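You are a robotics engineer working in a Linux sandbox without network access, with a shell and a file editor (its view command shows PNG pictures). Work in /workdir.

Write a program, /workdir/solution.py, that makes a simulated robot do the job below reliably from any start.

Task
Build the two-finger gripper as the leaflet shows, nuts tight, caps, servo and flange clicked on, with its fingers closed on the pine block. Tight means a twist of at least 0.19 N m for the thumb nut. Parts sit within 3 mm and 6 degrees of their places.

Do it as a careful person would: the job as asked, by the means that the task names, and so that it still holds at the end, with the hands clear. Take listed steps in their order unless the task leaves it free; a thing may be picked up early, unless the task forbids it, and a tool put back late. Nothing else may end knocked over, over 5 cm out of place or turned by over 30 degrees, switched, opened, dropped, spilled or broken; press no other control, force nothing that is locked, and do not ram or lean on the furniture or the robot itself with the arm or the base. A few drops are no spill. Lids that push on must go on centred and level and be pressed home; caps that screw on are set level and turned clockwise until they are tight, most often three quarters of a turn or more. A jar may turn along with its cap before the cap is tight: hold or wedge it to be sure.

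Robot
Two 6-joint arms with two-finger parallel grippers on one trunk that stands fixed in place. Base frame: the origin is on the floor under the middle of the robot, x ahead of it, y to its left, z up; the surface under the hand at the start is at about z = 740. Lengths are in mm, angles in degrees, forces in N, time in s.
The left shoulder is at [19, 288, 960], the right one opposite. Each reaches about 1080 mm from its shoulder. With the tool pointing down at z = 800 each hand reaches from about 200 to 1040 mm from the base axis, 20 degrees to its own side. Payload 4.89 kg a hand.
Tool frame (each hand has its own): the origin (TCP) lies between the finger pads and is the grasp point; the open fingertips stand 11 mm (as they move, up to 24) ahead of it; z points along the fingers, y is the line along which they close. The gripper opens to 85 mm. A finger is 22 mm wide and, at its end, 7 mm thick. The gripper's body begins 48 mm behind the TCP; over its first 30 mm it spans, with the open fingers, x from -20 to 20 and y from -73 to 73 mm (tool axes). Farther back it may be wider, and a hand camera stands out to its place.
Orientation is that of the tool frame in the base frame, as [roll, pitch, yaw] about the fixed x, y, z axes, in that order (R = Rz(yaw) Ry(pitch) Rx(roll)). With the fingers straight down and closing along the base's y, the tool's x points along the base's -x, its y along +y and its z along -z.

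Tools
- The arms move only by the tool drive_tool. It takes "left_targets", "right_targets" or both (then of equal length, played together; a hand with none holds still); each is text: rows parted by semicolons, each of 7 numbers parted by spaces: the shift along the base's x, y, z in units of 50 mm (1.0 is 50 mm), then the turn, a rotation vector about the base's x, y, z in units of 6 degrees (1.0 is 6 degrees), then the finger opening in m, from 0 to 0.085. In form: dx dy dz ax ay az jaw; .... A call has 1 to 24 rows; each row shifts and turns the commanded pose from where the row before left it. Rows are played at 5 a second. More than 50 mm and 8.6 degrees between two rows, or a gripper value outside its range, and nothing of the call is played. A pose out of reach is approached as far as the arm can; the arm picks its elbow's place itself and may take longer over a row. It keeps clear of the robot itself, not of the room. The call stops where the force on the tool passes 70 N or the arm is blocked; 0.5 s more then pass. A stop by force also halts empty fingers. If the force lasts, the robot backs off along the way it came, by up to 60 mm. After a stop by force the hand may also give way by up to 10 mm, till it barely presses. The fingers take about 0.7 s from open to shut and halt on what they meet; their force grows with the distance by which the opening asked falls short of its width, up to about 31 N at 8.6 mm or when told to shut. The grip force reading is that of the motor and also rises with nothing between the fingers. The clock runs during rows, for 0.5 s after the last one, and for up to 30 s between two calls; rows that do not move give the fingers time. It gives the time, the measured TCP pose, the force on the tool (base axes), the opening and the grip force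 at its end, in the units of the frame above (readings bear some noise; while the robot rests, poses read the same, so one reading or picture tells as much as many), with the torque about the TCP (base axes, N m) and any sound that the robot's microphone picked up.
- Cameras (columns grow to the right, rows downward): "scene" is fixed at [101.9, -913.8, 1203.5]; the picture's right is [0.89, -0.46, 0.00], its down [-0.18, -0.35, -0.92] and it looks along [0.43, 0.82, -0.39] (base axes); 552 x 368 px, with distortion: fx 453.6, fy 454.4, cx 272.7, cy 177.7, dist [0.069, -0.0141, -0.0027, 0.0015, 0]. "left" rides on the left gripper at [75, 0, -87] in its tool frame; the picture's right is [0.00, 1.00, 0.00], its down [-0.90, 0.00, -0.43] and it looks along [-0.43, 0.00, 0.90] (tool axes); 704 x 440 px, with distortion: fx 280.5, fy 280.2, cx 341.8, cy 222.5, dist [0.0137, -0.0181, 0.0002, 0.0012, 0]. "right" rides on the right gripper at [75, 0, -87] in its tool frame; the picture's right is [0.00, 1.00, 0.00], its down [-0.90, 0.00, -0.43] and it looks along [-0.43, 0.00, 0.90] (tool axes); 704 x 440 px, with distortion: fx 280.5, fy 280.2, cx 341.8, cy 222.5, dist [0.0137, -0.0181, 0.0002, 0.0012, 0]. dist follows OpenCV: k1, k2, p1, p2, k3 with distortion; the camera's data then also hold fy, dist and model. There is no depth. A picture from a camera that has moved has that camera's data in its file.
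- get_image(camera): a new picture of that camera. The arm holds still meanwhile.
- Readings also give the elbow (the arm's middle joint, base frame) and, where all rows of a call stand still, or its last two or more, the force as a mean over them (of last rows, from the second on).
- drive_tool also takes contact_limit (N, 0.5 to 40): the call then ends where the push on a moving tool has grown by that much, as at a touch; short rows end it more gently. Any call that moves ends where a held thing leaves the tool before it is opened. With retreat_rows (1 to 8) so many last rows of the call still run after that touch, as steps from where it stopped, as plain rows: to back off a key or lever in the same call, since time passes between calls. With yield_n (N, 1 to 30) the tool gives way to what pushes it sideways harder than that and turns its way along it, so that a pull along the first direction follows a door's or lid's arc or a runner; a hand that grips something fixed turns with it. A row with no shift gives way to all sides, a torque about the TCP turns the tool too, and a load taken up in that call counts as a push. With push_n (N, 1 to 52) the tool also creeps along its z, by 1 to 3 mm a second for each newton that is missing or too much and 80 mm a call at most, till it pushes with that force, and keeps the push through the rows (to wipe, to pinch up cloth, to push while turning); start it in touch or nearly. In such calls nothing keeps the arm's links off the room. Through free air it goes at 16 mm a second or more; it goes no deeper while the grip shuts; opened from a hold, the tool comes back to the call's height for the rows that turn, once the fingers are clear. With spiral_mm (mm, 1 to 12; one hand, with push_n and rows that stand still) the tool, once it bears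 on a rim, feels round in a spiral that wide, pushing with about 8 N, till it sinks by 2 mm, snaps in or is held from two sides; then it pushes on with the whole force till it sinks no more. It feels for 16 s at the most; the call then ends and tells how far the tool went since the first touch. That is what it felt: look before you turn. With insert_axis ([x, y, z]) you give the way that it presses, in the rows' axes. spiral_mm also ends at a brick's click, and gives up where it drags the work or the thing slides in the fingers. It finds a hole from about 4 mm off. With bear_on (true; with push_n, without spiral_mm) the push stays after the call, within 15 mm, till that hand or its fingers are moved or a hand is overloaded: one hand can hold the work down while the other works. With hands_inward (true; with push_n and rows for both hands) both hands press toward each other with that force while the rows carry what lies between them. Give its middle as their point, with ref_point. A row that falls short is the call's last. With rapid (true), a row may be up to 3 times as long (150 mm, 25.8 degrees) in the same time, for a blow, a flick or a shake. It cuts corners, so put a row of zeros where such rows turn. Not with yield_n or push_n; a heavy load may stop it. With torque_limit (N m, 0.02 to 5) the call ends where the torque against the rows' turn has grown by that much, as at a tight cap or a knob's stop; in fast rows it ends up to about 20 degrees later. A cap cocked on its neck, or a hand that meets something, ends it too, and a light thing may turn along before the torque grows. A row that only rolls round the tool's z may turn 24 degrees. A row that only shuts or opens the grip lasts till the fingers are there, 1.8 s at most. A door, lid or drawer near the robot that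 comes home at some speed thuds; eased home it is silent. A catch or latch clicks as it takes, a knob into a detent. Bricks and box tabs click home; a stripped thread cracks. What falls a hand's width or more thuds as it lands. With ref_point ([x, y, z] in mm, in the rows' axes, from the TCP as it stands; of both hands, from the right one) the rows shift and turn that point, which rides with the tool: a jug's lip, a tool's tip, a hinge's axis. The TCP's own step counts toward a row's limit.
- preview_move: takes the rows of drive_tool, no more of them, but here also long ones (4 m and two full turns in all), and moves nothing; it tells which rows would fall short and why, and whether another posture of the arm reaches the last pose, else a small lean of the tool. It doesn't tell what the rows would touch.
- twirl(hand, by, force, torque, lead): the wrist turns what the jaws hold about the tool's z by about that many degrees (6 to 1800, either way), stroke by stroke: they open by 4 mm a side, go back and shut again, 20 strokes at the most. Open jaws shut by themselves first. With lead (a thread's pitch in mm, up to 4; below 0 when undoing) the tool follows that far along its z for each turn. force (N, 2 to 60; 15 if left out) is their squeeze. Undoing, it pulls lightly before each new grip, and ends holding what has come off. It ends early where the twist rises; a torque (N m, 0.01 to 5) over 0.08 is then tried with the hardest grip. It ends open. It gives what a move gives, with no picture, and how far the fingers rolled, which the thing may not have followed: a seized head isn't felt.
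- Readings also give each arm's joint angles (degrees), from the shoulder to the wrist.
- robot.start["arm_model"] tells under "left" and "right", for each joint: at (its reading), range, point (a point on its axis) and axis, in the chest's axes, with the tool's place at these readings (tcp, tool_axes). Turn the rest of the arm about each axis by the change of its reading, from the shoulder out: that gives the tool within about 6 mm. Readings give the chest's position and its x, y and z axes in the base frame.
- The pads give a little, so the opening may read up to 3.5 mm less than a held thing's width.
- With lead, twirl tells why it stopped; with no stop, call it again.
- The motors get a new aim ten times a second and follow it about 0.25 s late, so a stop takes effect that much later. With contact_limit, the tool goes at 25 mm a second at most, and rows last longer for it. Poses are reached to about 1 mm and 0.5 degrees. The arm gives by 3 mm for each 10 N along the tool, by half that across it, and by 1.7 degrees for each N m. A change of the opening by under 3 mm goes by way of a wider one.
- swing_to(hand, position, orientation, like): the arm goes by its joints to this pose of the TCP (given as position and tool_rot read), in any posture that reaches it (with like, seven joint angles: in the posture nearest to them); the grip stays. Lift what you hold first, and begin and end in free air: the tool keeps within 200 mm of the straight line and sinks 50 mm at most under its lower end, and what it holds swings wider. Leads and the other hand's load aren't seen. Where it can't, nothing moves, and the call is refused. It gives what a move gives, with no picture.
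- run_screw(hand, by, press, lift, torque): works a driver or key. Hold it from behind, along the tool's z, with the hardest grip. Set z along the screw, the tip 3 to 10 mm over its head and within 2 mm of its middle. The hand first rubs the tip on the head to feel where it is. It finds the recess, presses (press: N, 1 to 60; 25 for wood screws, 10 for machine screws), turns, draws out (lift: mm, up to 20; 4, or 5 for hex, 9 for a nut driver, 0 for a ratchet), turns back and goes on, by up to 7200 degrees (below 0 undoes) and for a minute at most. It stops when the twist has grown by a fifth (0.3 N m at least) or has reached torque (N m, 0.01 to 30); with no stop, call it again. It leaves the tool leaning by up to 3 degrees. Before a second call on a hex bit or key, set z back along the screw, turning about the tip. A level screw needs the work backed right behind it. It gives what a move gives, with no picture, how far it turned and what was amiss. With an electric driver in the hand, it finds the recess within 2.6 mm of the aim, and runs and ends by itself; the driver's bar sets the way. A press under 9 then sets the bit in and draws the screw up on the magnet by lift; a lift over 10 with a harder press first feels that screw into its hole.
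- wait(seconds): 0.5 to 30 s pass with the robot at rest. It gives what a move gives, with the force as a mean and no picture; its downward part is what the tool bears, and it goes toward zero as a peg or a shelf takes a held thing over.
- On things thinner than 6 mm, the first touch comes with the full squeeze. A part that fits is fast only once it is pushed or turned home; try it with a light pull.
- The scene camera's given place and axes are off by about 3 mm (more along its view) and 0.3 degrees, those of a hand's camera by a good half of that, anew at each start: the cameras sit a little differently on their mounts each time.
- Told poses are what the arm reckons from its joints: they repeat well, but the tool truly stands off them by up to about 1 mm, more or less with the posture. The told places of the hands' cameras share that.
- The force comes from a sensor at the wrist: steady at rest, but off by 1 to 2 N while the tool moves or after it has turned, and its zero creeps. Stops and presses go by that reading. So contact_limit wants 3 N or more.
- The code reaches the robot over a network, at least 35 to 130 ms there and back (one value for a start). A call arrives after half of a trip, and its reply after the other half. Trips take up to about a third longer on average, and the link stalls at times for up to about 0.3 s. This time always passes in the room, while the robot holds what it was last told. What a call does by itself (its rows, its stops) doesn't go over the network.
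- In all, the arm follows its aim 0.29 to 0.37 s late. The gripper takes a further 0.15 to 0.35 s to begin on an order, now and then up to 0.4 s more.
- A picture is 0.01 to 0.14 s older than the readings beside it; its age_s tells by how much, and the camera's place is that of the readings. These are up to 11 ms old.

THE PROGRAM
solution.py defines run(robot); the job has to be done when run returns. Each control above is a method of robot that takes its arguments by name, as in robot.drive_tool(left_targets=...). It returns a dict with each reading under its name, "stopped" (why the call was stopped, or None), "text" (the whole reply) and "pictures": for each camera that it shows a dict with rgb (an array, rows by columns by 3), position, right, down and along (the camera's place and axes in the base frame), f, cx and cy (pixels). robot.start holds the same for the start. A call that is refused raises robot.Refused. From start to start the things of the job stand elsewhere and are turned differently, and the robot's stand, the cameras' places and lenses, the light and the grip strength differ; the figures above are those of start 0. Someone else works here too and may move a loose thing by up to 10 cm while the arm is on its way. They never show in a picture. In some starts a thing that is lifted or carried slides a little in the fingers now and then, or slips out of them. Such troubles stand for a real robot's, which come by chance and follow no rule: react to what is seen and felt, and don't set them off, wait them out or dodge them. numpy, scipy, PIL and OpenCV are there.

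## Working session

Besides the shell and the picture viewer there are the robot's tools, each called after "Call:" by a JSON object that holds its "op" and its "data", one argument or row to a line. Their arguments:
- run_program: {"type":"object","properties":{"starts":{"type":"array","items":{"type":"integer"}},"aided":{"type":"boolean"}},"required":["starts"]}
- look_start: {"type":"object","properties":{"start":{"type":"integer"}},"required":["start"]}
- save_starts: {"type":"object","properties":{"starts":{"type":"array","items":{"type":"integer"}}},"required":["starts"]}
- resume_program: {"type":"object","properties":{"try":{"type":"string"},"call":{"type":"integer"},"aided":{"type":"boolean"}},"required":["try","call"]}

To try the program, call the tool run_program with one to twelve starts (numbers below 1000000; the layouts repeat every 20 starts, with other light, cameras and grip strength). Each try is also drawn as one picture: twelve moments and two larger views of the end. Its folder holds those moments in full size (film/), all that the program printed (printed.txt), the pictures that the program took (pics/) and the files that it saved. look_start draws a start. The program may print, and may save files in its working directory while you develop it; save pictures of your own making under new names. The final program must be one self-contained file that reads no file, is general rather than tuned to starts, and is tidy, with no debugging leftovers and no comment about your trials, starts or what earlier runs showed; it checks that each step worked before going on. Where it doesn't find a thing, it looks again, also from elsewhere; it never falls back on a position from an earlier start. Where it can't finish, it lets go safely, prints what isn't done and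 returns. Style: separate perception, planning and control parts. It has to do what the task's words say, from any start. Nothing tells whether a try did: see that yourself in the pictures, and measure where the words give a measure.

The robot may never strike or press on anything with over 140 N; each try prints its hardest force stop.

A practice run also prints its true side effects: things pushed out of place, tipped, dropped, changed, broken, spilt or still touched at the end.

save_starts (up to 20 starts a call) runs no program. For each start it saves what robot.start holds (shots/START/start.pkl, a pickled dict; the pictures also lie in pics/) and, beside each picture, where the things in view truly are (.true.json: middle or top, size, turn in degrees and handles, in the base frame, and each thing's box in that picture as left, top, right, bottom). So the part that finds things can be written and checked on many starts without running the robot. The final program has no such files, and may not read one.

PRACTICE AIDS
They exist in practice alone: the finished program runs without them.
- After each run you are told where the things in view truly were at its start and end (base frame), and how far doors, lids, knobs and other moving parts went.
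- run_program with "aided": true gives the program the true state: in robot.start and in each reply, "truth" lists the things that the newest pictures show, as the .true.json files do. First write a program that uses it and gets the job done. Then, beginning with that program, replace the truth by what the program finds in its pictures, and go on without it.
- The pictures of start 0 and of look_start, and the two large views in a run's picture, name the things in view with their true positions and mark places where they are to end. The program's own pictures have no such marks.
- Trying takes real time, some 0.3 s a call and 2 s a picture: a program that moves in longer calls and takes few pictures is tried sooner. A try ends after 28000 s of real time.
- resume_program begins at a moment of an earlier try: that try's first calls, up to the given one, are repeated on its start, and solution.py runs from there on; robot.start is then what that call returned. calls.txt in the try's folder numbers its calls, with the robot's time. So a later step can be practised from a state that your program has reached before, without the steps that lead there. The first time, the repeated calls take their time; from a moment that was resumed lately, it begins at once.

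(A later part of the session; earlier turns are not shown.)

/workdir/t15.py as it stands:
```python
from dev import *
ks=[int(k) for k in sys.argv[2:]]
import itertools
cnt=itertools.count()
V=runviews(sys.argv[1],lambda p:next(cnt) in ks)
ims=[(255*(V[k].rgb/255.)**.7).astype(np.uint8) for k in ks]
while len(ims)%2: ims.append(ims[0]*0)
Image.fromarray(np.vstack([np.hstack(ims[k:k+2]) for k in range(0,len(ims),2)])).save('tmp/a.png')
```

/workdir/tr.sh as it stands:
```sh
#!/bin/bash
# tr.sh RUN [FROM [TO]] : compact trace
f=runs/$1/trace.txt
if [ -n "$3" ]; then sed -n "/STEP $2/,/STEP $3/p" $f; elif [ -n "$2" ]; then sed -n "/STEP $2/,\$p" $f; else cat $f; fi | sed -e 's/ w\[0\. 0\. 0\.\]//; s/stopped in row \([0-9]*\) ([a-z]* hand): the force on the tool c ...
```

```bash
cd /workdir && export OMP_NUM_THREADS=1 && python t15.py 039_start143 42 43 44 45 && W=200 ./tr.sh 039_start143 "gear cover" | head -110
```

```text
STEP gear cover call 205 real 644 cpu 66
 206 t399.9 r n21 d[ -97.54 -717.44 191.49] w[ -0.02 -0.23 -88.2 ] j85.0 -> [ 409.4 -688.9 1039.5] y-55.3 F [3.1, -4.7, 1.3] o 85.1 0.0 
 pick left [401.19 356.19 746.62] yaw -144 tilt 0 cost 5.0 gap 6 pinch [-12. 0. 1.5] 0 
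 208 t406.1 l n24 d[ 29.01 -330.07 -222.75] w[ 0. 0. -183.64] j85.0 -> [438.2 361.2 816.6] y-128.2 F [0.4, 0.3, -0.5] o 85.1 0.1 
 209 t407.7 l n4 d[-37.72 -3.85 0. ] w[ 0. 0. -15.97] j85.0 -> [400.4 357.6 816.9] y-144.1 F [0.4, 0.4, -0.8] o 85.1 0.0 
 210 LOOK 50 ['look_from', 'approach', 'do', 'build']
 pick left [401.14 355.9 746.62] yaw -144 tilt 0 cost 0.7 gap 6 pinch [-12. 0. 1.5] 0 
 212 t409.8 l n4 d[ -0.05 -0.29 -35. ] w[0. 0. 0.05] j66.0 -> [399.8 357.3 782.1] y-144.1 F [0.1, 0.2, -0.6] o 66.4 0.1 
 213 t410.7 l n1 d[ 1.13 -1.4 0. ] w[ 0.14 -0.19 -0.16] j66.0 -> [401.1 355.3 782. ] y-144.1 F [0.1, 0.7, -0.7] o 66.4 0.0 
 settled [ 0.11 0.24 -0.53] [ 0.12 -0.16 -0.2 ]
 214 t412.5 l n5 d[ 0. 0. -20.53] j66.0 {'cl': 5.0} -> [401.6 355.6 761. ] y-144.1 F [0.0, -0.1, 0.8] o 66.4 0.0 
 215 t414.2 l n3 d[0. 0. 0.] j42.0 -> [401.5 355.5 761. ] y-144.1 F [0.6, -0.3, 0.0] o 54.1 24.4 
 216 LOOK 51 ['take', 'do', 'build', 'stepwise']
 held [ 0.39 0.17 -0.27 0.01 -0.22 -0.24] 0.56
 217 t415.6 l n2 d[ 0. 0. 14.] j42.0 {'cl': 14} -> [400.9 355.2 775.5] y-144.1 F [0.4, -0.1, -1.1] o 54.1 24.6 
 218 t420.7 l n20 d[ 93.85 -353.18 56.41] w[ 0.2 -0.09 54.27] j42.0 -> [495.6 2.4 831.7] y-90.2 F [-1.0, -0.1, -0.6] o 54.1 24.7 
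 219 t422.2 l n4 d[ 0. 0. -19.] j42.0 {'cl': 12} -> [496.5 1.9 814.6] y-90.3 F [-0.3, 0.4, 4.4] o 54.1 24.1 
 220 LOOK 52 ['look_at_load', 'line_up', 'h', 'mount']
 held [-0.27 -0.02 0.28 -0.02 -0.54 -0. ] 0.79
 followed [-0.27 -0.02 0.28 -0.02 -0.54 -0. ] 0.79
 bed [ 0.22 -0.29 -0.23 0.01 0.03 -0.1 ] 0.89
 goal [495.21 1.4 787.96] -89.92 tilt 0.57
 221 t423.7 l n1 d[ 0.26 -0.72 -5.52] w[ 0.55 0.01 -0.09] j42.0 -> [497.1 1.4 810. ] y-90.1 F [0.2, 0.0, 6.0] o 54.1 25.0 
 222 t424.6 l n1 d[-1.51 0. 0. ] w[0.22 0.1 0.14] j42.0 -> [495.8 1.6 809.6] y-90.2 F [0.6, -0.1, 5.3] o 54.1 24.4 
 223 t425.6 l n1 d[-0.35 -0.12 0. ] w[0.16 0.07 0.17] j42.0 -> [495.1 0.8 809.8] y-89.6 F [0.9, -0.3, 4.0] o 54.1 24.3 
 224 t426.5 l n1 d[0.07 0.36 0. ] w[-0.14 0.19 -0.19] j42.0 -> [494.9 1.2 809.5] y-90.1 F [0.8, -0.4, 3.6] o 54.1 25.2 
 settled [ 0.31 0.2 -2.14] [-0.13 0.02 0.18]
 225 t427.8 l n13 d[ 0. 0. -25.55] j42.0 {'cl': 7} -> [495.1 2. 808.8] y-89.9 F [-0.9, 1.2, -1.4] o 54.1 24.6 STOP r4 
 226 t430.3 l n18 d[ 0. 0. -26.85] j42.0 {'cl': 15} -> [495.2 2.8 802.6] y-90.0 F [2.3, -0.2, -0.6] o 54.1 24.7 STOP r10 
 227 t431.4 l n2 d[0.31 0.2 9.79] w[-0.13 0.02 0.18] j42.0 {'cl': 12} -> [494.3 3.8 808.1] y-90.1 F [1.9, 4.4, -10.7] o 54.1 24.9 
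 228 LOOK 53 ['look_at_load', 'line_up', 'h', 'mount']
 held [-0.43 0.14 -0.14 -0.01 -0.33 0.22] 0.15
 followed [ -0.14 0.07 0.66 -0.01 -14.81 -0.32] 0.74
TROUBLE 228 the gear cover has shifted in the jaws
 230 t434.7 l n21 d[-105.34 358.26 -12.28] w[-0. -0.03 30.16] j42.0 -> [493.1 5. 844.9] y-89.7 F [-0.4, 0.6, -1.0] o 42.4 0.0 STOP stopped in row 5 (left hand): the held thing left the tool; the comma
TROUBLE 230 the gear cover has slipped
 231 t435.8 l n2 d[ 0.04 -0.31 20. ] j42.0 -> [493.9 3.5 864.7] y-89.8 F [-0.1, 0.3, -0.9] o 42.4 0.1 
 232 t436.8 l n1 d[0. 0. 4.32] j42.0 -> [493.6 3.5 868.5] y-89.8 F [-0.1, 0.2, -0.6] o 42.4 0.0 
 233 t441.1 l n15 d[12.22 -3.39 70. ] w[-0.51 -0.64 89.7 ] j85.0 -> [506.3 0.2 939.2] y-0.2 F [-1.8, -1.1, 0.2] o 84.8 0.1 
 234 LOOK 54 ['look_from', 'look_down', 'look_round', 'hunt']
 235 t445.0 l n15 d[-10.28 -15. -80. ] w[ 0. 0. 88.94] j85.0 -> [495.9 -15.1 858.8] y88.8 F [-3.9, -1.4, 1.3] o 84.8 0.0 
 236 LOOK 55 ['look_from', 'look_round', 'hunt', 'find']
 237 t449.6 l n19 d[-12.57 22.74 0. ] w[ 0. 0. -120.] j85.0 -> [483.7 8.2 858.9] y-31.0 F [-0.8, -1.1, 0.1] o 84.8 0.1 
 238 LOOK 56 ['look_from', 'look_round', 'hunt', 'find']
 239 t454.3 l n19 d[25.98 -0.48 0. ] w[ 0. 0. -120.] j85.0 -> [510.1 7.8 858.6] y-151.3 F [0.2, 0.5, -0.9] o 84.8 0.1 
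 240 LOOK 57 ['look_from', 'look_round', 'hunt', 'find']
 bed [-0.14 -0.11 -0.2 -0.03 -0.03 -0.08] 0.78
 bed [ 0.1 0.19 -0.15 -0.05 -0.01 -0.1 ] 0.71
 bed [-0.01 0.04 -0.02 -0.03 -0.06 -0.12] 0.70
 bed [ 0.28 0.01 -0.06 0.01 -0.01 -0.06] 0.72
 hunt gear cover site [495.29 1.65] -> [492.32 3.65 789.47] bed [-13.71 -2.74 50.26] tilt 13 low 25.9 grade 0.73
 pick left [492.32 3.65 789.47] yaw -90 tilt 8 cost 31.9 gap 6 pinch [-40. 0. 4.] 0 RELAY
 242 t473.9 l n12 d[-25.73 21.77 -3.01] w[-4.08 -6.87 60.66] j85.0 -> [484.4 29.7 855.6] y-90.5 F [0.4, -0.7, -0.6] o 84.8 0.2 
 243 LOOK 58 ['look_from', 'approach', 'do', 'build']
 pick left [492.32 3.65 789.47] yaw -90 tilt 8 cost 30.7 gap 6 pinch [-40. 0. 4.] 0 RELAY
 245 t477.3 l n4 d[ 5.09 -0.03 -34.63] j66.0 -> [489. 29.7 821.1] y-90.5 F [0.0, -0.7, -0.3] o 65.6 0.1 
 246 t478.2 l n1 d[-0.84 0.47 -0.12] w[-0.08 -0.05 0.08] j66.0 -> [488.1 30.4 821.4] y-90.5 F [0.6, -0.5, -0.8] o 65.9 0.1 
 settled [-0.25 -0.11 0.17] [-0. -0.07 0.1 ]
 247 t479.8 l n4 d[ 2.88 -0.02 -19.58] j66.0 {'cl': 5.0} -> [491.3 30.6 802. ] y-90.5 F [-0.2, 0.0, 0.8] o 65.9 0.1 
 248 t481.7 l n3 d[0. 0. 0.] j42.0 -> [491.2 30.5 801.9] y-90.6 F [0.4, 0.1, 0.5] o 54.1 24.4 
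 249 LOOK 59 ['take', 'do', 'build', 'stepwise']
 held [ 0.5 0.03 -0.23 -0.02 0.04 0.55] 0.79
 250 t483.7 l n5 d[ 0. 0. 30.] j42.0 {'cl': 14} -> [491.1 29.9 831.4] y-90.5 F [-0.1, 0.0, -2.0] o 54.1 24.9 
 252 t490.1 l n21 d[-113.44 350.91 -53.78] w[ 7.62 10.5 30.68] j42.0 -> [377.6 380.9 777.8] y-60.6 F [-1.0, 0.3, -0.8] o 54.1 24.6 
 253 t492.2 l n6 d[ 0. 0. -16.] j42.0 {'cl': 4} -> [377.8 380.9 764.1] y-60.6 F [0.5, -0.7, -0.3] o 54.1 25.0 STOP r6 
 254 t494.2 l n1 d[0. 0. 0.] j60.1 -> [377.8 380.8 764.1] y-60.6 F [0.4, -0.3, -0.5] o 60.5 0.1 
 255 t495.3 l n2 d[ 1.75 -3.05 19.69] j60.1 -> [378.9 377.8 783.6] y-60.5 F [0.4, 0.3, -1.1] o 60.5 0.1 
TROUBLE 255 the gear cover was put down
 256 t496.6 l n3 d[ 0. 0. 85.39] j60.1 -> [379.3 377.6 868.9] y-60.6 F [0.0, -0.4, -1.0] o 60.5 0.1 
 257 t500.2 l n12 d[ 21.1 -19.01 70. ] w[-4.82 -8.39 60.55] j85.0 -> [400.1 358.1 939.5] y-0.1 F [-1.0, -1.1, -0.3] o 85.1 0.0 
 258 LOOK 60 ['look_from', 'look_down', 'look_round', 'hunt']
 259 t504.4 l n17 d[ -5.64 14.35 -80. ] w[ 0. 0. -106.9] j85.0 -> [394.7 373.3 859. ] y-106.7 F [1.4, -0.3, -1.1] o 85.1 0.0 
 260 LOOK 61 ['look_from', 'look_round', 'hunt', 'find']
 261 t509.1 l n19 d[-18.97 -17.75 0. ] w[ 0. 0. 120.] j85.0 -> [376.4 356.6 859.1] y13.2 F [-0.9, -1.2, 0.3] o 85.1 0.0 
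 262 LOOK 62 ['look_from', 'look_round', 'hunt', 'find']
 263 t513.7 l n19 d[24.86 -7.56 0. ] w[ 0. 0. 120.] j85.0 -> [400.9 348.8 859. ] y132.9 F [-4.1, -2.1, 1.5] o 85.1 0.1 
 264 LOOK 63 ['look_from', 'look_round', 'hunt', 'find']
 hunt gear cover site [390.32 359.59] -> [390.24 359.48 746.65] bed [-369.41 -105.22 7.44] tilt 0 low -0.2 grade 0.78
 265 t531.5 l n15 d[ 9.33 341.46 180. ] w[ 0. 0. -77.83] j85.0 -> [ 410. 689.5 1039. ] y55.2 F [-2.4, -2.5, 0.2] o 85.1 0.1 
 266 t536.3 r n20 d[ 34.24 644.05 -190. ] w[ 0. 0. 100.2] j85.0 -> [443.3 -44.5 849.7] y45.0 F [-0.9, 0.0, -0.2] o 85.1 0.1 
 267 LOOK 64 ['look_from', 'look_at_links', 'straighten_links', 'do']
 bed [-0.06 -0.18 -0.08 0.02 -0.05 0. ] 0.75
 swing red gear link 1 -42.0 -> -41.7
 swing red plain link 1 -42.2 -> -41.6
 268 t540.8 r n15 d[101.72 -0.12 0. ] w[ 0. 0. 90.] j85.0 -> [544.7 -44.6 849.4] y134.8 F [-4.0, 4.3, -2.2] o 85.1 0.0 
 269 LOOK 65 ['look_from', 'look_at_links', 'straighten_links', 'do']
 bed [ 0.06 0.16 -0.15 -0.04 -0.01 0.03] 0.81
 swing blue gear link 1 42.1 -> 42.1
 swing blue plain link 1 42.3 -> 40.8
 270 t547.1 r n24 d[-113.71 -538.56 28. ] w[ 0. 0. -159.08] j85.0 -> [ 432. -582.9 877.6] y-24.2 F [1.8, -2.5, 2.4] o 85.1 0.1 
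 271 t549.2 r n7 d[ -22.25 -105.37 162. ] w[ 0. 0. -31.12] j85.0 -> [ 409.6 -687.8 1039.2] y-55.4 F [4.0, -4.4, 3.4] o 85.1 0.1 
 pick left [390.24 359.48 746.62] yaw -60 tilt 0 cost 3.6 gap 6 pinch [-12. 0. 1.5] 0 
 273 t554.0 l n18 d[ -19.66 -330.62 -222.75] w[ 0. 0. -115.44] j85.0 -> [390. 359.3 816.3] y-60.2 F [0.2, 0.0, -0.7] o 85.1 0.0 
 274 LOOK 66 ['look_from', 'approach', 'do', 'build']
 pick left [390.38 359.61 746.62] yaw -60 tilt 0 cost 0.7 gap 6 pinch [-12. 0. 1.5] 0 
 276 t556.3 l n4 d[ 0.14 0.13 -35. ] w[0. 0. 0.02] j66.0 -> [390.1 359.3 781.6] y-60.2 F [0.7, -0.5, -0.3] o 66.4 0.0 
 settled [ 0.35 -0.05 -0.13] [0.22 0.01 0.05]
 277 t558.1 l n5 d[ 0. 0. -20.13] j66.0 {'cl': 5.0} -> [390.2 359.2 761.5] y-60.2 F [-0.1, 0.6, 0.1] o 66.4 0.2 
 278 t559.8 l n3 d[0. 0. 0.] j42.0 -> [390.2 359.2 761.5] y-60.2 F [-0.1, 0.2, 0.5] o 54.1 25.1 
 279 LOOK 67 ['take', 'do', 'build', 'stepwise']
 held [ 0.15 0.21 0.22 0. -0.18 0.04] 0.52
 280 t561.2 l n2 d[ 0. 0. 14.] j42.0 {'cl': 14} -> [390. 359.2 775.5] y-60.2 F [-0.5, 0.0, -1.5] o 54.1 25.0 
 281 t566.3 l n20 d[ 104.82 -357.53 56.42] w[ 0.19 -0.05 -29.9 ] j42.0 -> [495.4 2.4 831.7] y-90.0 F [0.6, 0.8, -1.8] o 54.1 24.2 
 282 t567.9 l n4 d[ 0. 0. -19.] j42.0 {'cl': 12} -> [495.6 2.3 814.8] y-90.0 F [0.5, -0.5, 3.6] o 54.1 24.5 
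 283 LOOK 68 ['look_at_load', 'line_up', 'h', 'mount']
 held [-0.04 -0.04 -0.09 -0.01 -0.48 -0.15] 0.78
 followed [-0.03 -0.04 -0.11 -0.02 -0.5 -0.15] 0.78
 bed [ 0.1 -0.11 0.11 0.02 0.01 -0.1 ] 0.89
 goal [495.06 1.47 788.7 ] -90.05 tilt 0.49
 284 t569.1 l n1 d[ 0.15 -0.3 -4.78] w[ 0.52 -0.01 0.05] j42.0 -> [496. 2. 810.6] y-90.0 F [-0.3, 0.3, 4.5] o 54.1 24.8 
```

View /workdir/tmp/a.png

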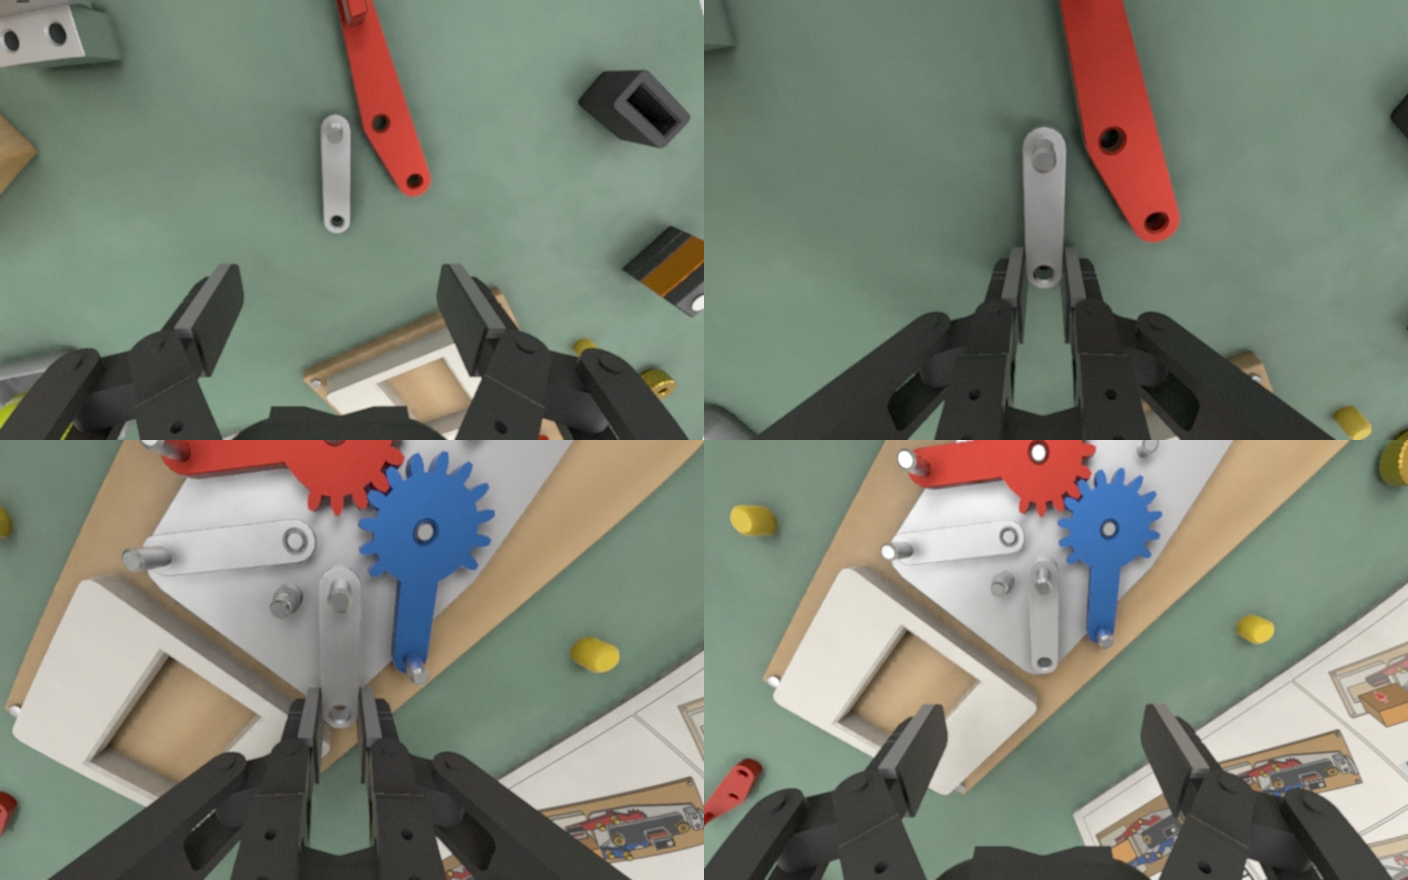

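```bash
cd /workdir && cat src/e_find.py src/d_view.py
```

```text
# ======================================================================================
# Perception: finding things on the table
# ======================================================================================

GONE_GRADE, FAIR_GRADE, SURE_GRADE = 0.38, 0.54, 0.7


def body_and_ring(stencil):
    """A stencil's painted pixels, and those round it and in its holes."""
    solid = (stencil > 0) & (stencil != HOLE)
    return solid & (stencil != MIRROR), (cv2.dilate(solid.astype(np.uint8), np.ones((7, 7), np.uint8)) > 0) & ~solid


class Chart:
    """The paints that one or more pictures agree on, laid out on a level plane."""

    def __init__(self, views, level, low, high, cell, paints, free=None):
        self.level, self.low, self.cell = level, np.array(low, float), cell
        x, y = np.meshgrid(np.arange(low[0], high[0], cell), np.arange(low[1], high[1], cell))
        self.points = np.stack([x, y, np.full_like(x, level)], -1)
        self.seen = np.zeros(x.shape, bool)
        self.shares = {paint: np.full(x.shape, float(paint != GREEN), np.float32) for paint in paints}
        for view in views:
            uv = view.project(self.points)
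            shown = view.shows(uv, 1, free)
            self.seen |= shown
            for paint, share in self.shares.items():
                merge = np.maximum if paint == GREEN else np.minimum
                share[shown] = merge(share, sample(view.paints[paint], uv))[shown]
        for share in self.shares.values():
            share[~self.seen] = 0

    def taken_by(self, things):
        """The cells under these (model, pose) pairs and next to them."""
        canvas = np.zeros(self.seen.shape, np.uint8)
        for model, T in things:
            model.draw(canvas, lambda points, T=T: (carry(T, points)[:, :2] - self.low) / self.cell, 1)
        return cv2.dilate(canvas, np.ones((7, 7))) > 0

    def flat(self, points, eye):
        """Where points fall on the plane as the eye sees them."""
        return eye[:2] + (points[..., :2] - eye[:2]) * (self.level - eye[2]) / (points[..., 2:] - eye[2])

    def match(self, model, near, eye, yaws, half):
        """For each yaw the best (score, pose) of a model that stands about at the point near."""
        paints = model.paints
        image = np.dstack([self.shares[paint] for paint in paints])
        centred = pose(*-model.middle[:2])
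        found = []
        for yaw in yaws:
            T = pose(*near, yaw) @ centred
            stencil = model.draw(np.zeros((2 * half + 1, 2 * half + 1), np.uint8),
                                 lambda points, T=T: (self.flat(carry(T, points), eye) - near[:2]) / self.cell + half)
            body, ring = body_and_ring(stencil)
            layers = np.dstack([(stencil == paint) / max(body.sum(), 1) for paint in paints])
            layers[..., 0] -= ring / max(ring.sum(), 1)
            _, score, _, at = cv2.minMaxLoc(cv2.matchTemplate(image, layers.astype(np.float32), cv2.TM_CCORR))
            found.append((score, pose(*(self.low + (np.array(at) + half) * self.cell), near[2], yaw) @ centred))
        return found


def likeness(view, model, T, free):
    """How well the paints in and round a model's place go with it, and how much of it shows."""
    uv = view.project(carry(T, model.corners))
    low, high = np.floor(uv.min(0)).astype(int) - 5, np.ceil(uv.max(0)).astype(int) + 6
    if (high < 0).any() or (low > (view.width, view.height)).any() or (high - low).max() > 1200:
        return 0.0, 0.0
    stencil = model.draw(np.zeros((high - low)[::-1], np.uint8), lambda points: view.project(carry(T, points)) - low)
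    body, ring = body_and_ring(stencil)
    grid = np.stack(np.meshgrid(np.arange(low[0], high[0]), np.arange(low[1], high[1])), -1)
    shown = view.shows(grid, 1, free)
    if (body & shown).sum() < 20:
        return 0.0, 0.0
    shares = [(paint, sample(view.paints[paint], grid)) for paint in model.paints]
    inside = sum(share[(stencil == paint) & shown].sum() for paint, share in shares) / (body & shown).sum()
    around = shares[0][1][ring & shown].sum() / max((ring & shown).sum(), 1)
    return float(inside - around), float((body & shown).sum() / body.sum())


class Thing:
    def __init__(self, kind, T):
        self.kind, self.pose = kind, T

    @property
    def middle(self):
        return carry(self.pose, self.kind.model.middle)


class Scene:
    """What is known of the table: the bed, the leaflet, the loose and the mounted parts, other things."""

    def __init__(self, views, level):
        self.level, self.loose, self.mounted = level, [], {}
        self.bed = self._find_bed(views)
        chart = self._whole_table(views, (GREEN,))
        self.leaflet = self._find_leaflet(views, chart)
        green = cv2.morphologyEx((chart.shares[GREEN] > 0.8).astype(np.uint8), cv2.MORPH_OPEN, np.ones((5, 5)))
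        self.table = cv2.convexHull(chart.points[green > 0][:, :2].astype(np.float32))
        self.others = np.zeros((0, 3))
        self.discover(views)
        self.note_others(views)
        self.loose = [thing for thing in self.loose if self._apart_from_others(thing)]

    def _whole_table(self, views, paints):
        return Chart(views, self.level + 5, (100, -950), (1250, 950), 4, paints)

    def _find_bed(self, views):
        chart = self._whole_table(views, BED.paints)
        near, above = np.array([600, 0, self.level]), np.array([600, 0, 1e6])
        found = chart.match(BED, near, above, range(0, 360, 4), int(BED.radius / chart.cell) + 5)
        return fit_pose(views, BED, max(found, key=lambda item: item[0])[1], (9, 9, 0, 0, 0, 3), (7, 5, 3, 2))[0]

    def _find_leaflet(self, views, chart):
        """Looks for its lower edge: table in front of it and at both ends, none behind it."""
        image = (2 * chart.shares[GREEN] - 1) * (chart.seen & ~chart.taken_by([(BED, self.bed)]))
        end, half, found = LEAFLET.high[1], 64, []
        strips = [(-16, -4, -end, end, 1), (4, 24, -end, end, -1), (4, 50, end + 5, end + 17, 0.4),
                  (4, 50, -end - 17, -end - 5, 0.4)]
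        for yaw in range(-45, 46, 2):
            kernel = np.zeros((2 * half + 1, 2 * half + 1), np.float32)
            for *box, weight in strips:
                strip = np.zeros(kernel.shape, np.uint8)
                fill(strip, rectangle(*box) @ pose(yaw=yaw)[:2, :2].T / chart.cell + half, 1)
                kernel += strip / strip.sum() * weight
            _, score, _, at = cv2.minMaxLoc(cv2.filter2D(image, -1, kernel, borderType=cv2.BORDER_CONSTANT))
            found.append((score, pose(*(chart.low + np.array(at) * chart.cell), self.level, yaw)))
        return fit_pose(views, LEAFLET, max(found, key=lambda item: item[0])[1], (6, 6, 0, 0, 0, 2), (5, 3, 2))[0]

    def fixtures(self):
        return [(BED, self.bed), (LEAFLET, self.leaflet)] + [(thing.kind.model, self.bed @ thing.pose)
                                                             for thing in self.mounted.values()]

    def standing(self, without=None):
        return self.fixtures() + [(thing.kind.model, thing.pose) for thing in self.loose if thing is not without]

    def standing_near(self, point, distance, without=None):
        return [(model, T) for model, T in self.standing(without)
                if np.linalg.norm(carry(T, model.middle)[:2] - point[:2]) < model.radius + distance]

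    def all_of(self, kind):
        return [thing for thing in self.loose if thing.kind is kind]

    def obstacles(self, without=None, loose=True):
        things = self.standing(without) if loose else self.fixtures()
        skins = [carry(T, model.skin if T[2, 2] > 0.99 else model.points) for model, T in things]
        return np.vstack([*skins, self.others])

    def stands_on_table(self, thing):
        return tilt_of(thing.pose) < 3 and abs(thing.pose[2, 3] - self.level) < 2.5

    def is_over_bed(self, thing):
        xy = carry(inverse(self.bed) @ thing.pose, thing.kind.model.corners)[:, :2]
        return bool(((xy > BED.low[:2]) & (xy < BED.high[:2])).all(1).any())

    def table_margin(self, xy):
        return cv2.pointPolygonTest(self.table, (float(xy[0]), float(xy[1])), True)

    def table_in(self, view):
        """The pixels that look at the table."""
        rim = np.insert(subdivided(self.table[:, 0], 20), 2, self.level, axis=1)
        rim = rim[carry(inverse(view.place), rim)[:, 2] > 20]
        table = np.zeros(view.free.shape, np.uint8)
        fill(table, cv2.convexHull(view.project(rim).astype(np.float32))[:, 0], 1)
        return table > 0

    def note_others(self, views):
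        """Keeps what stands on the table and is no part of the kit, as a tall obstacle."""
        chart = self._whole_table(views, (GREEN,))
        table = np.zeros(chart.seen.shape, np.uint8)
        fill(table, (self.table[:, 0] - chart.low) / chart.cell, 1)
        inside = (cv2.erode(table, np.ones((9, 9))) > 0) & ~chart.taken_by(self.standing())
        odd = (inside & chart.seen & (chart.shares[GREEN] < 0.4)).astype(np.uint8)
        self.others = chart.points[cv2.morphologyEx(odd, cv2.MORPH_OPEN, np.ones((9, 9))) > 0] + (0, 0, 80)

    def _apart_from_others(self, thing):
        return not len(self.others) or np.linalg.norm(self.others[:, :2] - thing.middle[:2], axis=1).min() > 8

    def judge(self, views, kind, T, known=None):
        """Fits a part to the picture that shows it best; gives its pose and a grade, None if hidden."""
        model, middle = kind.model, carry(T, kind.model.middle)
        beside = self.standing_near(middle, model.radius + 130, known)
        for view in sorted(views, key=lambda v: np.linalg.norm(v.place[:3, 3] - middle))[:4]:
            free = view.free & ~view.covered_by(beside)
            if likeness(view, model, T, free)[1] > (0.6 if len(views) == 1 else 0.85):
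                spread = (5, 5, 0, 0, 0, 8 if kind.period or tilt_of(T) > 20 else 0)
                T, support = fit_pose([view], model, T, spread, others=beside, about=pose(*middle))
                return T, (likeness(view, model, T, free)[0] + support) / 2
        return T, None

    def add(self, thing):
        """Takes up a part that was found lying any way; one that is nearly upright on the table is so."""
        middle = thing.kind.model.middle
        if tilt_of(thing.pose) < 7 and abs(thing.middle[2] - self.level - middle[2]) < 1.8:
            thing.pose = pose(*thing.middle[:2], self.level, yaw_of(thing.pose)) @ pose(*-middle[:2])
        self.loose.append(thing)

    def recheck(self, views, near=None):
        """Fits the known parts (near a point) to pictures, and drops those that are gone."""
        for thing in list(self.loose):
            if near is not None and np.linalg.norm(thing.middle[:2] - near[:2]) > 130:
                continue
            T, grade = self.judge(views, thing.kind, thing.pose, thing)
            if grade is not None and grade < GONE_GRADE:
                self.loose.remove(thing)
            elif grade is not None:
                thing.pose = T

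    def strange_spots(self, view, kind):
        """The places on the table where a picture shows this kind's paint and nothing is known to be."""
        return [view.on_level(pixels.mean(0), self.level + 10)[0]
                for _, _, paints, pixels in self._strange_patches([view]) if kind.model.paints[0] in paints]

    def discover(self, views):
        """Adds the upright parts that the pictures show and that weren't known."""
        doubtful = []
        for _, view, paints, pixels in sorted(self._strange_patches(views), key=lambda patch: patch[0]):
            if self._unexplained(view, pixels):
                grade, thing = self._identify(views, view, paints, pixels)
                if grade > SURE_GRADE:
                    self.loose.append(thing)
                elif grade > FAIR_GRADE:
                    doubtful.append((grade, thing, view, pixels))
        for _, thing, view, pixels in sorted(doubtful, key=lambda item: -item[0]):
            if self._unexplained(view, pixels):
                self.loose.append(thing)

    def _unexplained(self, view, pixels):
        return view.covered_by(self.standing())[pixels[:, 1], pixels[:, 0]].mean() < 0.4

    def _strange_patches(self, views):
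        for view in views:
            known = cv2.dilate(view.covered_by(self.standing()).astype(np.uint8), np.ones((5, 5)))
            free = view.free & self.table_in(view) & (known == 0)
            for paints in ((RED,), (BLUE,), (WARM,), (METAL, DARK)):
                mask = free & (np.max([view.paints[paint] for paint in paints], 0) > 0.5)
                count, labels = cv2.connectedComponents(
                    cv2.morphologyEx(mask.astype(np.uint8), cv2.MORPH_OPEN, np.ones((3, 3))))
                for label in np.flatnonzero(np.bincount(labels.ravel(), minlength=count)[1:] > 35) + 1:
                    pixels = np.argwhere(labels == label)[:, ::-1]
                    off = view.on_level(pixels.mean(0), self.level)[0] - view.place[:3, 3]
                    slant = np.linalg.norm(off[:2]) / -off[2]
                    cut = not view.shows(pixels + np.array([[[3, 3]], [[-3, -3]], [[3, -3]], [[-3, 3]]]), 1).all()
                    if slant < 1.1 and self._apart_from_others(Thing(CAP, pose(*(view.place[:3, 3] + off)))):
                        yield slant + cut, view, paints, pixels

    def _identify(self, views, view, paints, pixels):
        """The part that explains a patch of paint best, with its grade."""
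        eye = view.place[:3, 3]
        free = view.free & ~view.covered_by(self.standing())
        matches = []
        for kind in KINDS:
            model = kind.model
            if model.paints[0] not in paints:
                continue
            spread = view.on_level(pixels, self.level + model.middle[2])[:, :2]
            near = np.append(spread.mean(0), self.level)
            size = view.covered_by([(model, pose(*near) @ pose(*-model.middle[:2]))]).sum()
            if not 0.3 * size < len(pixels) < 3 * size:
                continue
            cell = max(0.7, model.radius / 26)
            half = int((model.radius + 0.7 * model.high[2]) / cell) + 5
            margin = half * cell + 8
            low, high = np.percentile(spread, (12, 88), axis=0)
            chart = Chart([view], self.level + model.middle[2], low - margin, high + margin, cell,
                          model.paints, free)
            found = chart.match(model, near, eye, np.arange(0, max(kind.period, 1), 7.5), half)
            score, best = max(found, key=lambda item: item[0])
            matches.append((score, kind, best))
            turned = [item for item in found if abs(wrap(yaw_of(item[1]) - yaw_of(best))) > 100]
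            if turned:
                score, T = max(turned, key=lambda item: item[0])
                matches.append((score, kind, T))
        top = max([score for score, _, _ in matches], default=0)
        judged = [(kind,) + self.judge(views, kind, T) for score, kind, T in matches if score > max(0.4, top - 0.2)]
        return max([(grade, Thing(kind, T)) for kind, T, grade in judged if grade is not None],
                   key=lambda item: item[0], default=(0, None))
# ======================================================================================
# Perception: pictures and the fitting of models to their edges
# ======================================================================================

def ramp(value, start, end):
    return np.clip((value - start) / (end - start), 0, 1)


def log_colours(rgb):
    """Red and blue against green, and the brightness, as logarithms."""
    level = np.log(rgb + 6)
    return level[..., 0] - level[..., 1], level[..., 2] - level[..., 1], level.mean(-1)


class View:
    """A picture with its lens; place is the camera's pose (x right, y down, z along)."""

    def __init__(self, picture, place, hand, opening):
        self.rgb = np.ascontiguousarray(picture["rgb"][..., :3])
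        self.height, self.width = self.rgb.shape[:2]
        self.focal = np.array([picture["f"], picture.get("fy", picture["f"])], float)
        self.centre = np.array([picture["cx"], picture["cy"]], float)
        self.lens = np.array(picture.get("dist", np.zeros(5)), float)
        self.place, self.hand, self.opening = place, hand, opening
        smooth = cv2.GaussianBlur(self.rgb.astype(np.float32), (0, 0), 0.6)
        root = np.sqrt(smooth + 12)
        self.tones = root + 0.8 * (root - root.mean(2, keepdims=True))
        self.free = ~self._own_fingers()
        self.paints = None

    def _own_fingers(self):
        canvas = np.zeros((self.height, self.width), np.uint8)
        boxes = paired(self.opening, self.opening, FINGER_SIZES)
        lumps = [list(itertools.product(b[:2], b[2:4], b[4:])) for b in boxes]
        lumps += [lump + [(x, math.copysign(y, lump[0][1]), 62) for x in (-14, 14) for y in (30, 70)]
                  for lump in lumps[-2:]]
        lumps.append(list(itertools.product((-20, 20), (-25, 25), (54, 70))))
        for lump in lumps:
            fill(canvas, cv2.convexHull(self.project(carry(self.hand, lump)).astype(np.float32))[:, 0], 1)
        return cv2.dilate(canvas, np.ones((5, 5), np.uint8)) > 0

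    def table_tint(self):
        a, b, _ = log_colours(cv2.blur(self.rgb, (5, 5))[self.free].astype(np.float32))
        counts, a_bins, b_bins = np.histogram2d(a, b, 30, [[-0.55, 0.05], [-0.5, 0.1]])
        counts = cv2.GaussianBlur(counts * (a_bins[1:, None] + b_bins[None, 1:] < -0.2), (0, 0), 1)
        i, j = np.unravel_index(counts.argmax(), counts.shape)
        near = np.hypot(a - a_bins[i] - 0.01, b - b_bins[j] - 0.01) < 0.06
        return np.array([np.median(a[near]), np.median(b[near])])

    def sort_paints(self, tint):
        """How well each pixel goes with each paint, given the tint that the table has in this camera."""
        a, b, light = log_colours(cv2.GaussianBlur(self.rgb.astype(np.float32), (0, 0), 0.8))
        a, b = a - tint[0], b - tint[1]
        table = (np.hypot(a, b) < 0.07) & self.free
        light = light - np.median(light[table if table.sum() > 500 else self.free])
        depth = np.hypot(a - 0.23, b - 0.17)
        hue = np.degrees(np.arctan2(b - 0.17, a - 0.23))
        grey = np.maximum(ramp(depth, 0.2, 0.11), ramp(light, -0.8, -1.1) * ramp(depth, 0.45, 0.3))
        paints = {GREEN: ramp(np.hypot(a + 0.03, b + 0.02), 0.23, 0.15),
                  RED: ramp(depth, 0.45, 0.75) * ramp(np.abs(hue + 8), 32, 22),
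                  BLUE: ramp(depth, 0.33, 0.55) * ramp(np.abs(hue - 142), 42, 30),
                  WARM: ramp(depth, 0.2, 0.32) * ramp(np.abs(hue + 74), 42, 32),
                  PALE: grey * ramp(light, 0.0, 0.3), METAL: grey * ramp(light, -0.4, -0.1),
                  DARK: grey * ramp(light, 0.35, 0.1)}
        self.paints = {paint: share.astype(np.float32) for paint, share in paints.items()}

    def pixels(self, q):
        """Pixels of points given in the camera's frame; those out of its field land far outside."""
        depth = np.maximum(q[..., 2], 1e-3)
        x, y = q[..., 0] / depth, q[..., 1] / depth
        r = np.minimum(x * x + y * y, 3.0)
        k1, k2, p1, p2, k3 = self.lens
        gain = 1 + r * (k1 + r * (k2 + r * k3))
        xc, yc = np.clip(x, -2, 2), np.clip(y, -2, 2)
        uv = np.stack([x * gain + 2 * p1 * xc * yc + p2 * (r + 2 * xc * xc),
                       y * gain + 2 * p2 * xc * yc + p1 * (r + 2 * yc * yc)], -1)
        return np.clip(uv * self.focal + self.centre, -3000, 3000)

    def project(self, points):
        return self.pixels(carry(inverse(self.place), points))

    def on_level(self, uv, z):
        """The points at height z that these pixels look at."""
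        matrix = np.array([[self.focal[0], 0, self.centre[0]], [0, self.focal[1], self.centre[1]], [0, 0, 1]])
        flat = cv2.undistortPoints(np.array(uv, float).reshape(-1, 1, 2), matrix, self.lens).reshape(-1, 2)
        rays = np.column_stack([flat, np.ones(len(flat))]) @ self.place[:3, :3].T
        return self.place[:3, 3] + rays * ((z - self.place[2, 3]) / np.minimum(rays[:, 2:], -1e-3))

    def shows(self, uv, border=4, free=None):
        u, v = np.round(uv[..., 0]).astype(int), np.round(uv[..., 1]).astype(int)
        inside = (u >= border) & (u < self.width - border) & (v >= border) & (v < self.height - border)
        free = self.free if free is None else free
        return inside & free[np.clip(v, 0, self.height - 1), np.clip(u, 0, self.width - 1)]

    def covered_by(self, things):
        """The pixels that these (model, pose) pairs take up."""
        canvas = np.zeros((self.height, self.width), np.uint8)
        for model, T in things:
            model.draw(canvas, lambda points, T=T: self.project(carry(T, points)), 1)
        return canvas > 0


def sample(image, uv):
    uv = uv.astype(np.float32)
    return cv2.remap(image, uv[..., 0], uv[..., 1], cv2.INTER_LINEAR, borderMode=cv2.BORDER_REPLICATE)


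class EdgeMatch:
    """The picture's edges next to those of a model that stands at a pose in the camera's frame."""

    def __init__(self, view, model, T, reach, others=()):
        self.view = view
        index, weight = model.seen_from(inverse(T)[:3, 3])
        q = carry(T, model.points[index])
        uv = view.pixels(q)
        keep = view.shows(uv)
        for other, placed in others:
            back = inverse(placed)
            keep[keep] = ~other.hides(carry(back, q[keep]), back[:3, 3])
        along_edge = view.pixels(q + 0.2 * model.tangents[index] @ T[:3, :3].T) - uv
        size = np.linalg.norm(along_edge, axis=1)
        keep &= size > 0.02
        self.index, self.uv = index[keep], uv[keep]
        self.points = model.points[self.index]
        along_edge = along_edge[keep] / size[keep, None]
        self.normal = along_edge[:, ::-1] * [1, -1]
        self.expected = weight[keep] * np.minimum(1, size[keep] / size.max(initial=1e-6) * 2.5)
        self.offset = self.strength = self.weight = np.zeros(0)
        if len(self.index):
            self._search(along_edge, reach)

    def _search(self, along_edge, reach):
        half = int(math.ceil(reach * 2)) + 2
        steps = np.arange(-half, half + 1) * 0.5
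        line = self.uv[:, None] + steps[:, None] * self.normal[:, None]
        profile = sum(sample(self.view.tones, line + k * along_edge[:, None]) for k in (-1.0, 0.0, 1.0)) / 3
        slope = np.linalg.norm(profile[:, 2:] - profile[:, :-2], axis=2)
        steps = steps[1:-1]
        middle = slope[:, 1:-1]
        peaks = (middle >= slope[:, :-2]) & (middle > slope[:, 2:])
        merit = peaks * np.sqrt(middle) * np.exp(-0.5 * (steps[1:-1] / (1.1 * reach)) ** 2)
        best = merit.argmax(1) + 1
        rows = np.arange(len(best))
        a, b, c = slope[rows, best - 1], slope[rows, best], slope[rows, best + 1]
        self.offset = steps[best] + 0.25 * np.clip((a - c) / np.minimum(a - 2 * b + c, -1e-6), -1, 1)
        self.strength = np.where(merit.max(1) > 0, b * b / (b * b + 0.45 ** 2), 0)
        self.weight = self.expected * self.strength

    def errors(self, T):
        return ((self.view.pixels(carry(T, self.points)) - self.uv) * self.normal).sum(1) - self.offset

    def support(self, width=0.9):
        """How much of the expected edge length has an edge right on it, and that length."""
        return float((self.weight * np.exp(-0.5 * (self.offset / width) ** 2)).sum()), float(self.expected.sum())


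def fit_edges(layout, spread, reaches=(5, 3, 2, 1.5), start=None):
    """Fits parameters so that models lie on the pictures' edges.

    layout(parameters) lists (view, model, pose in the camera's frame, hiding things); spread is
    how far each parameter is expected from zero. Gives the parameters and the share of edges met.
    """
    spread = np.array(spread, float)
    x = np.zeros(len(spread)) if start is None else np.array(start, float)
    for reach in reaches:
        matches = [EdgeMatch(view, model, T, reach, others) for view, model, T, others in layout(x)]
        weight = np.concatenate([m.weight for m in matches])
        if weight.sum() < 3:
            return x, 0.0

        def errors(p, matches=matches):
            return np.concatenate([m.errors(item[2]) for m, item in zip(matches, layout(p))])

        base = errors(x)
        slopes = np.column_stack([(errors(x + 0.02 * e) - base) / 0.02 for e in np.eye(len(x))])
        step = np.zeros(len(x))
        for scale in (0.8, 0.5, 0.35, 0.25, 0.25):
            w = weight / (1 + ((base + slopes @ step) / (scale * reach)) ** 2)
            normal = slopes.T @ (slopes * w[:, None]) + np.diag(1 / spread ** 2)
            step = -np.linalg.solve(normal, slopes.T @ (w * base) + x / spread ** 2)
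        x = x + step
    met = np.sum([EdgeMatch(view, model, T, 2, others).support() for view, model, T, others in layout(x)], 0)
    return x, met[0] / max(met[1], 1e-6)


def fit_pose(views, model, T, spread, reaches=(5, 3, 2, 1.5), others=(), about=None):
    """Refines a pose; spread gives three shifts and three turns in the frame about (else the pose's own)."""
    about = T if about is None else about
    rest = inverse(about) @ T
    cameras = [inverse(view.place) for view in views]
    hiding = [[(other, camera @ placed) for other, placed in others] for camera in cameras]
    free = np.flatnonzero(spread)

    def moved(x):
        change = np.zeros(6)
        change[free] = x
        return about @ twist(change[:3], change[3:]) @ rest

    def layout(x):
        placed = moved(x)
        return [(view, model, camera @ placed, hide) for view, camera, hide in zip(views, cameras, hiding)]

    x, support = fit_edges(layout, np.array(spread, float)[free], reaches)
    return moved(x), support
```

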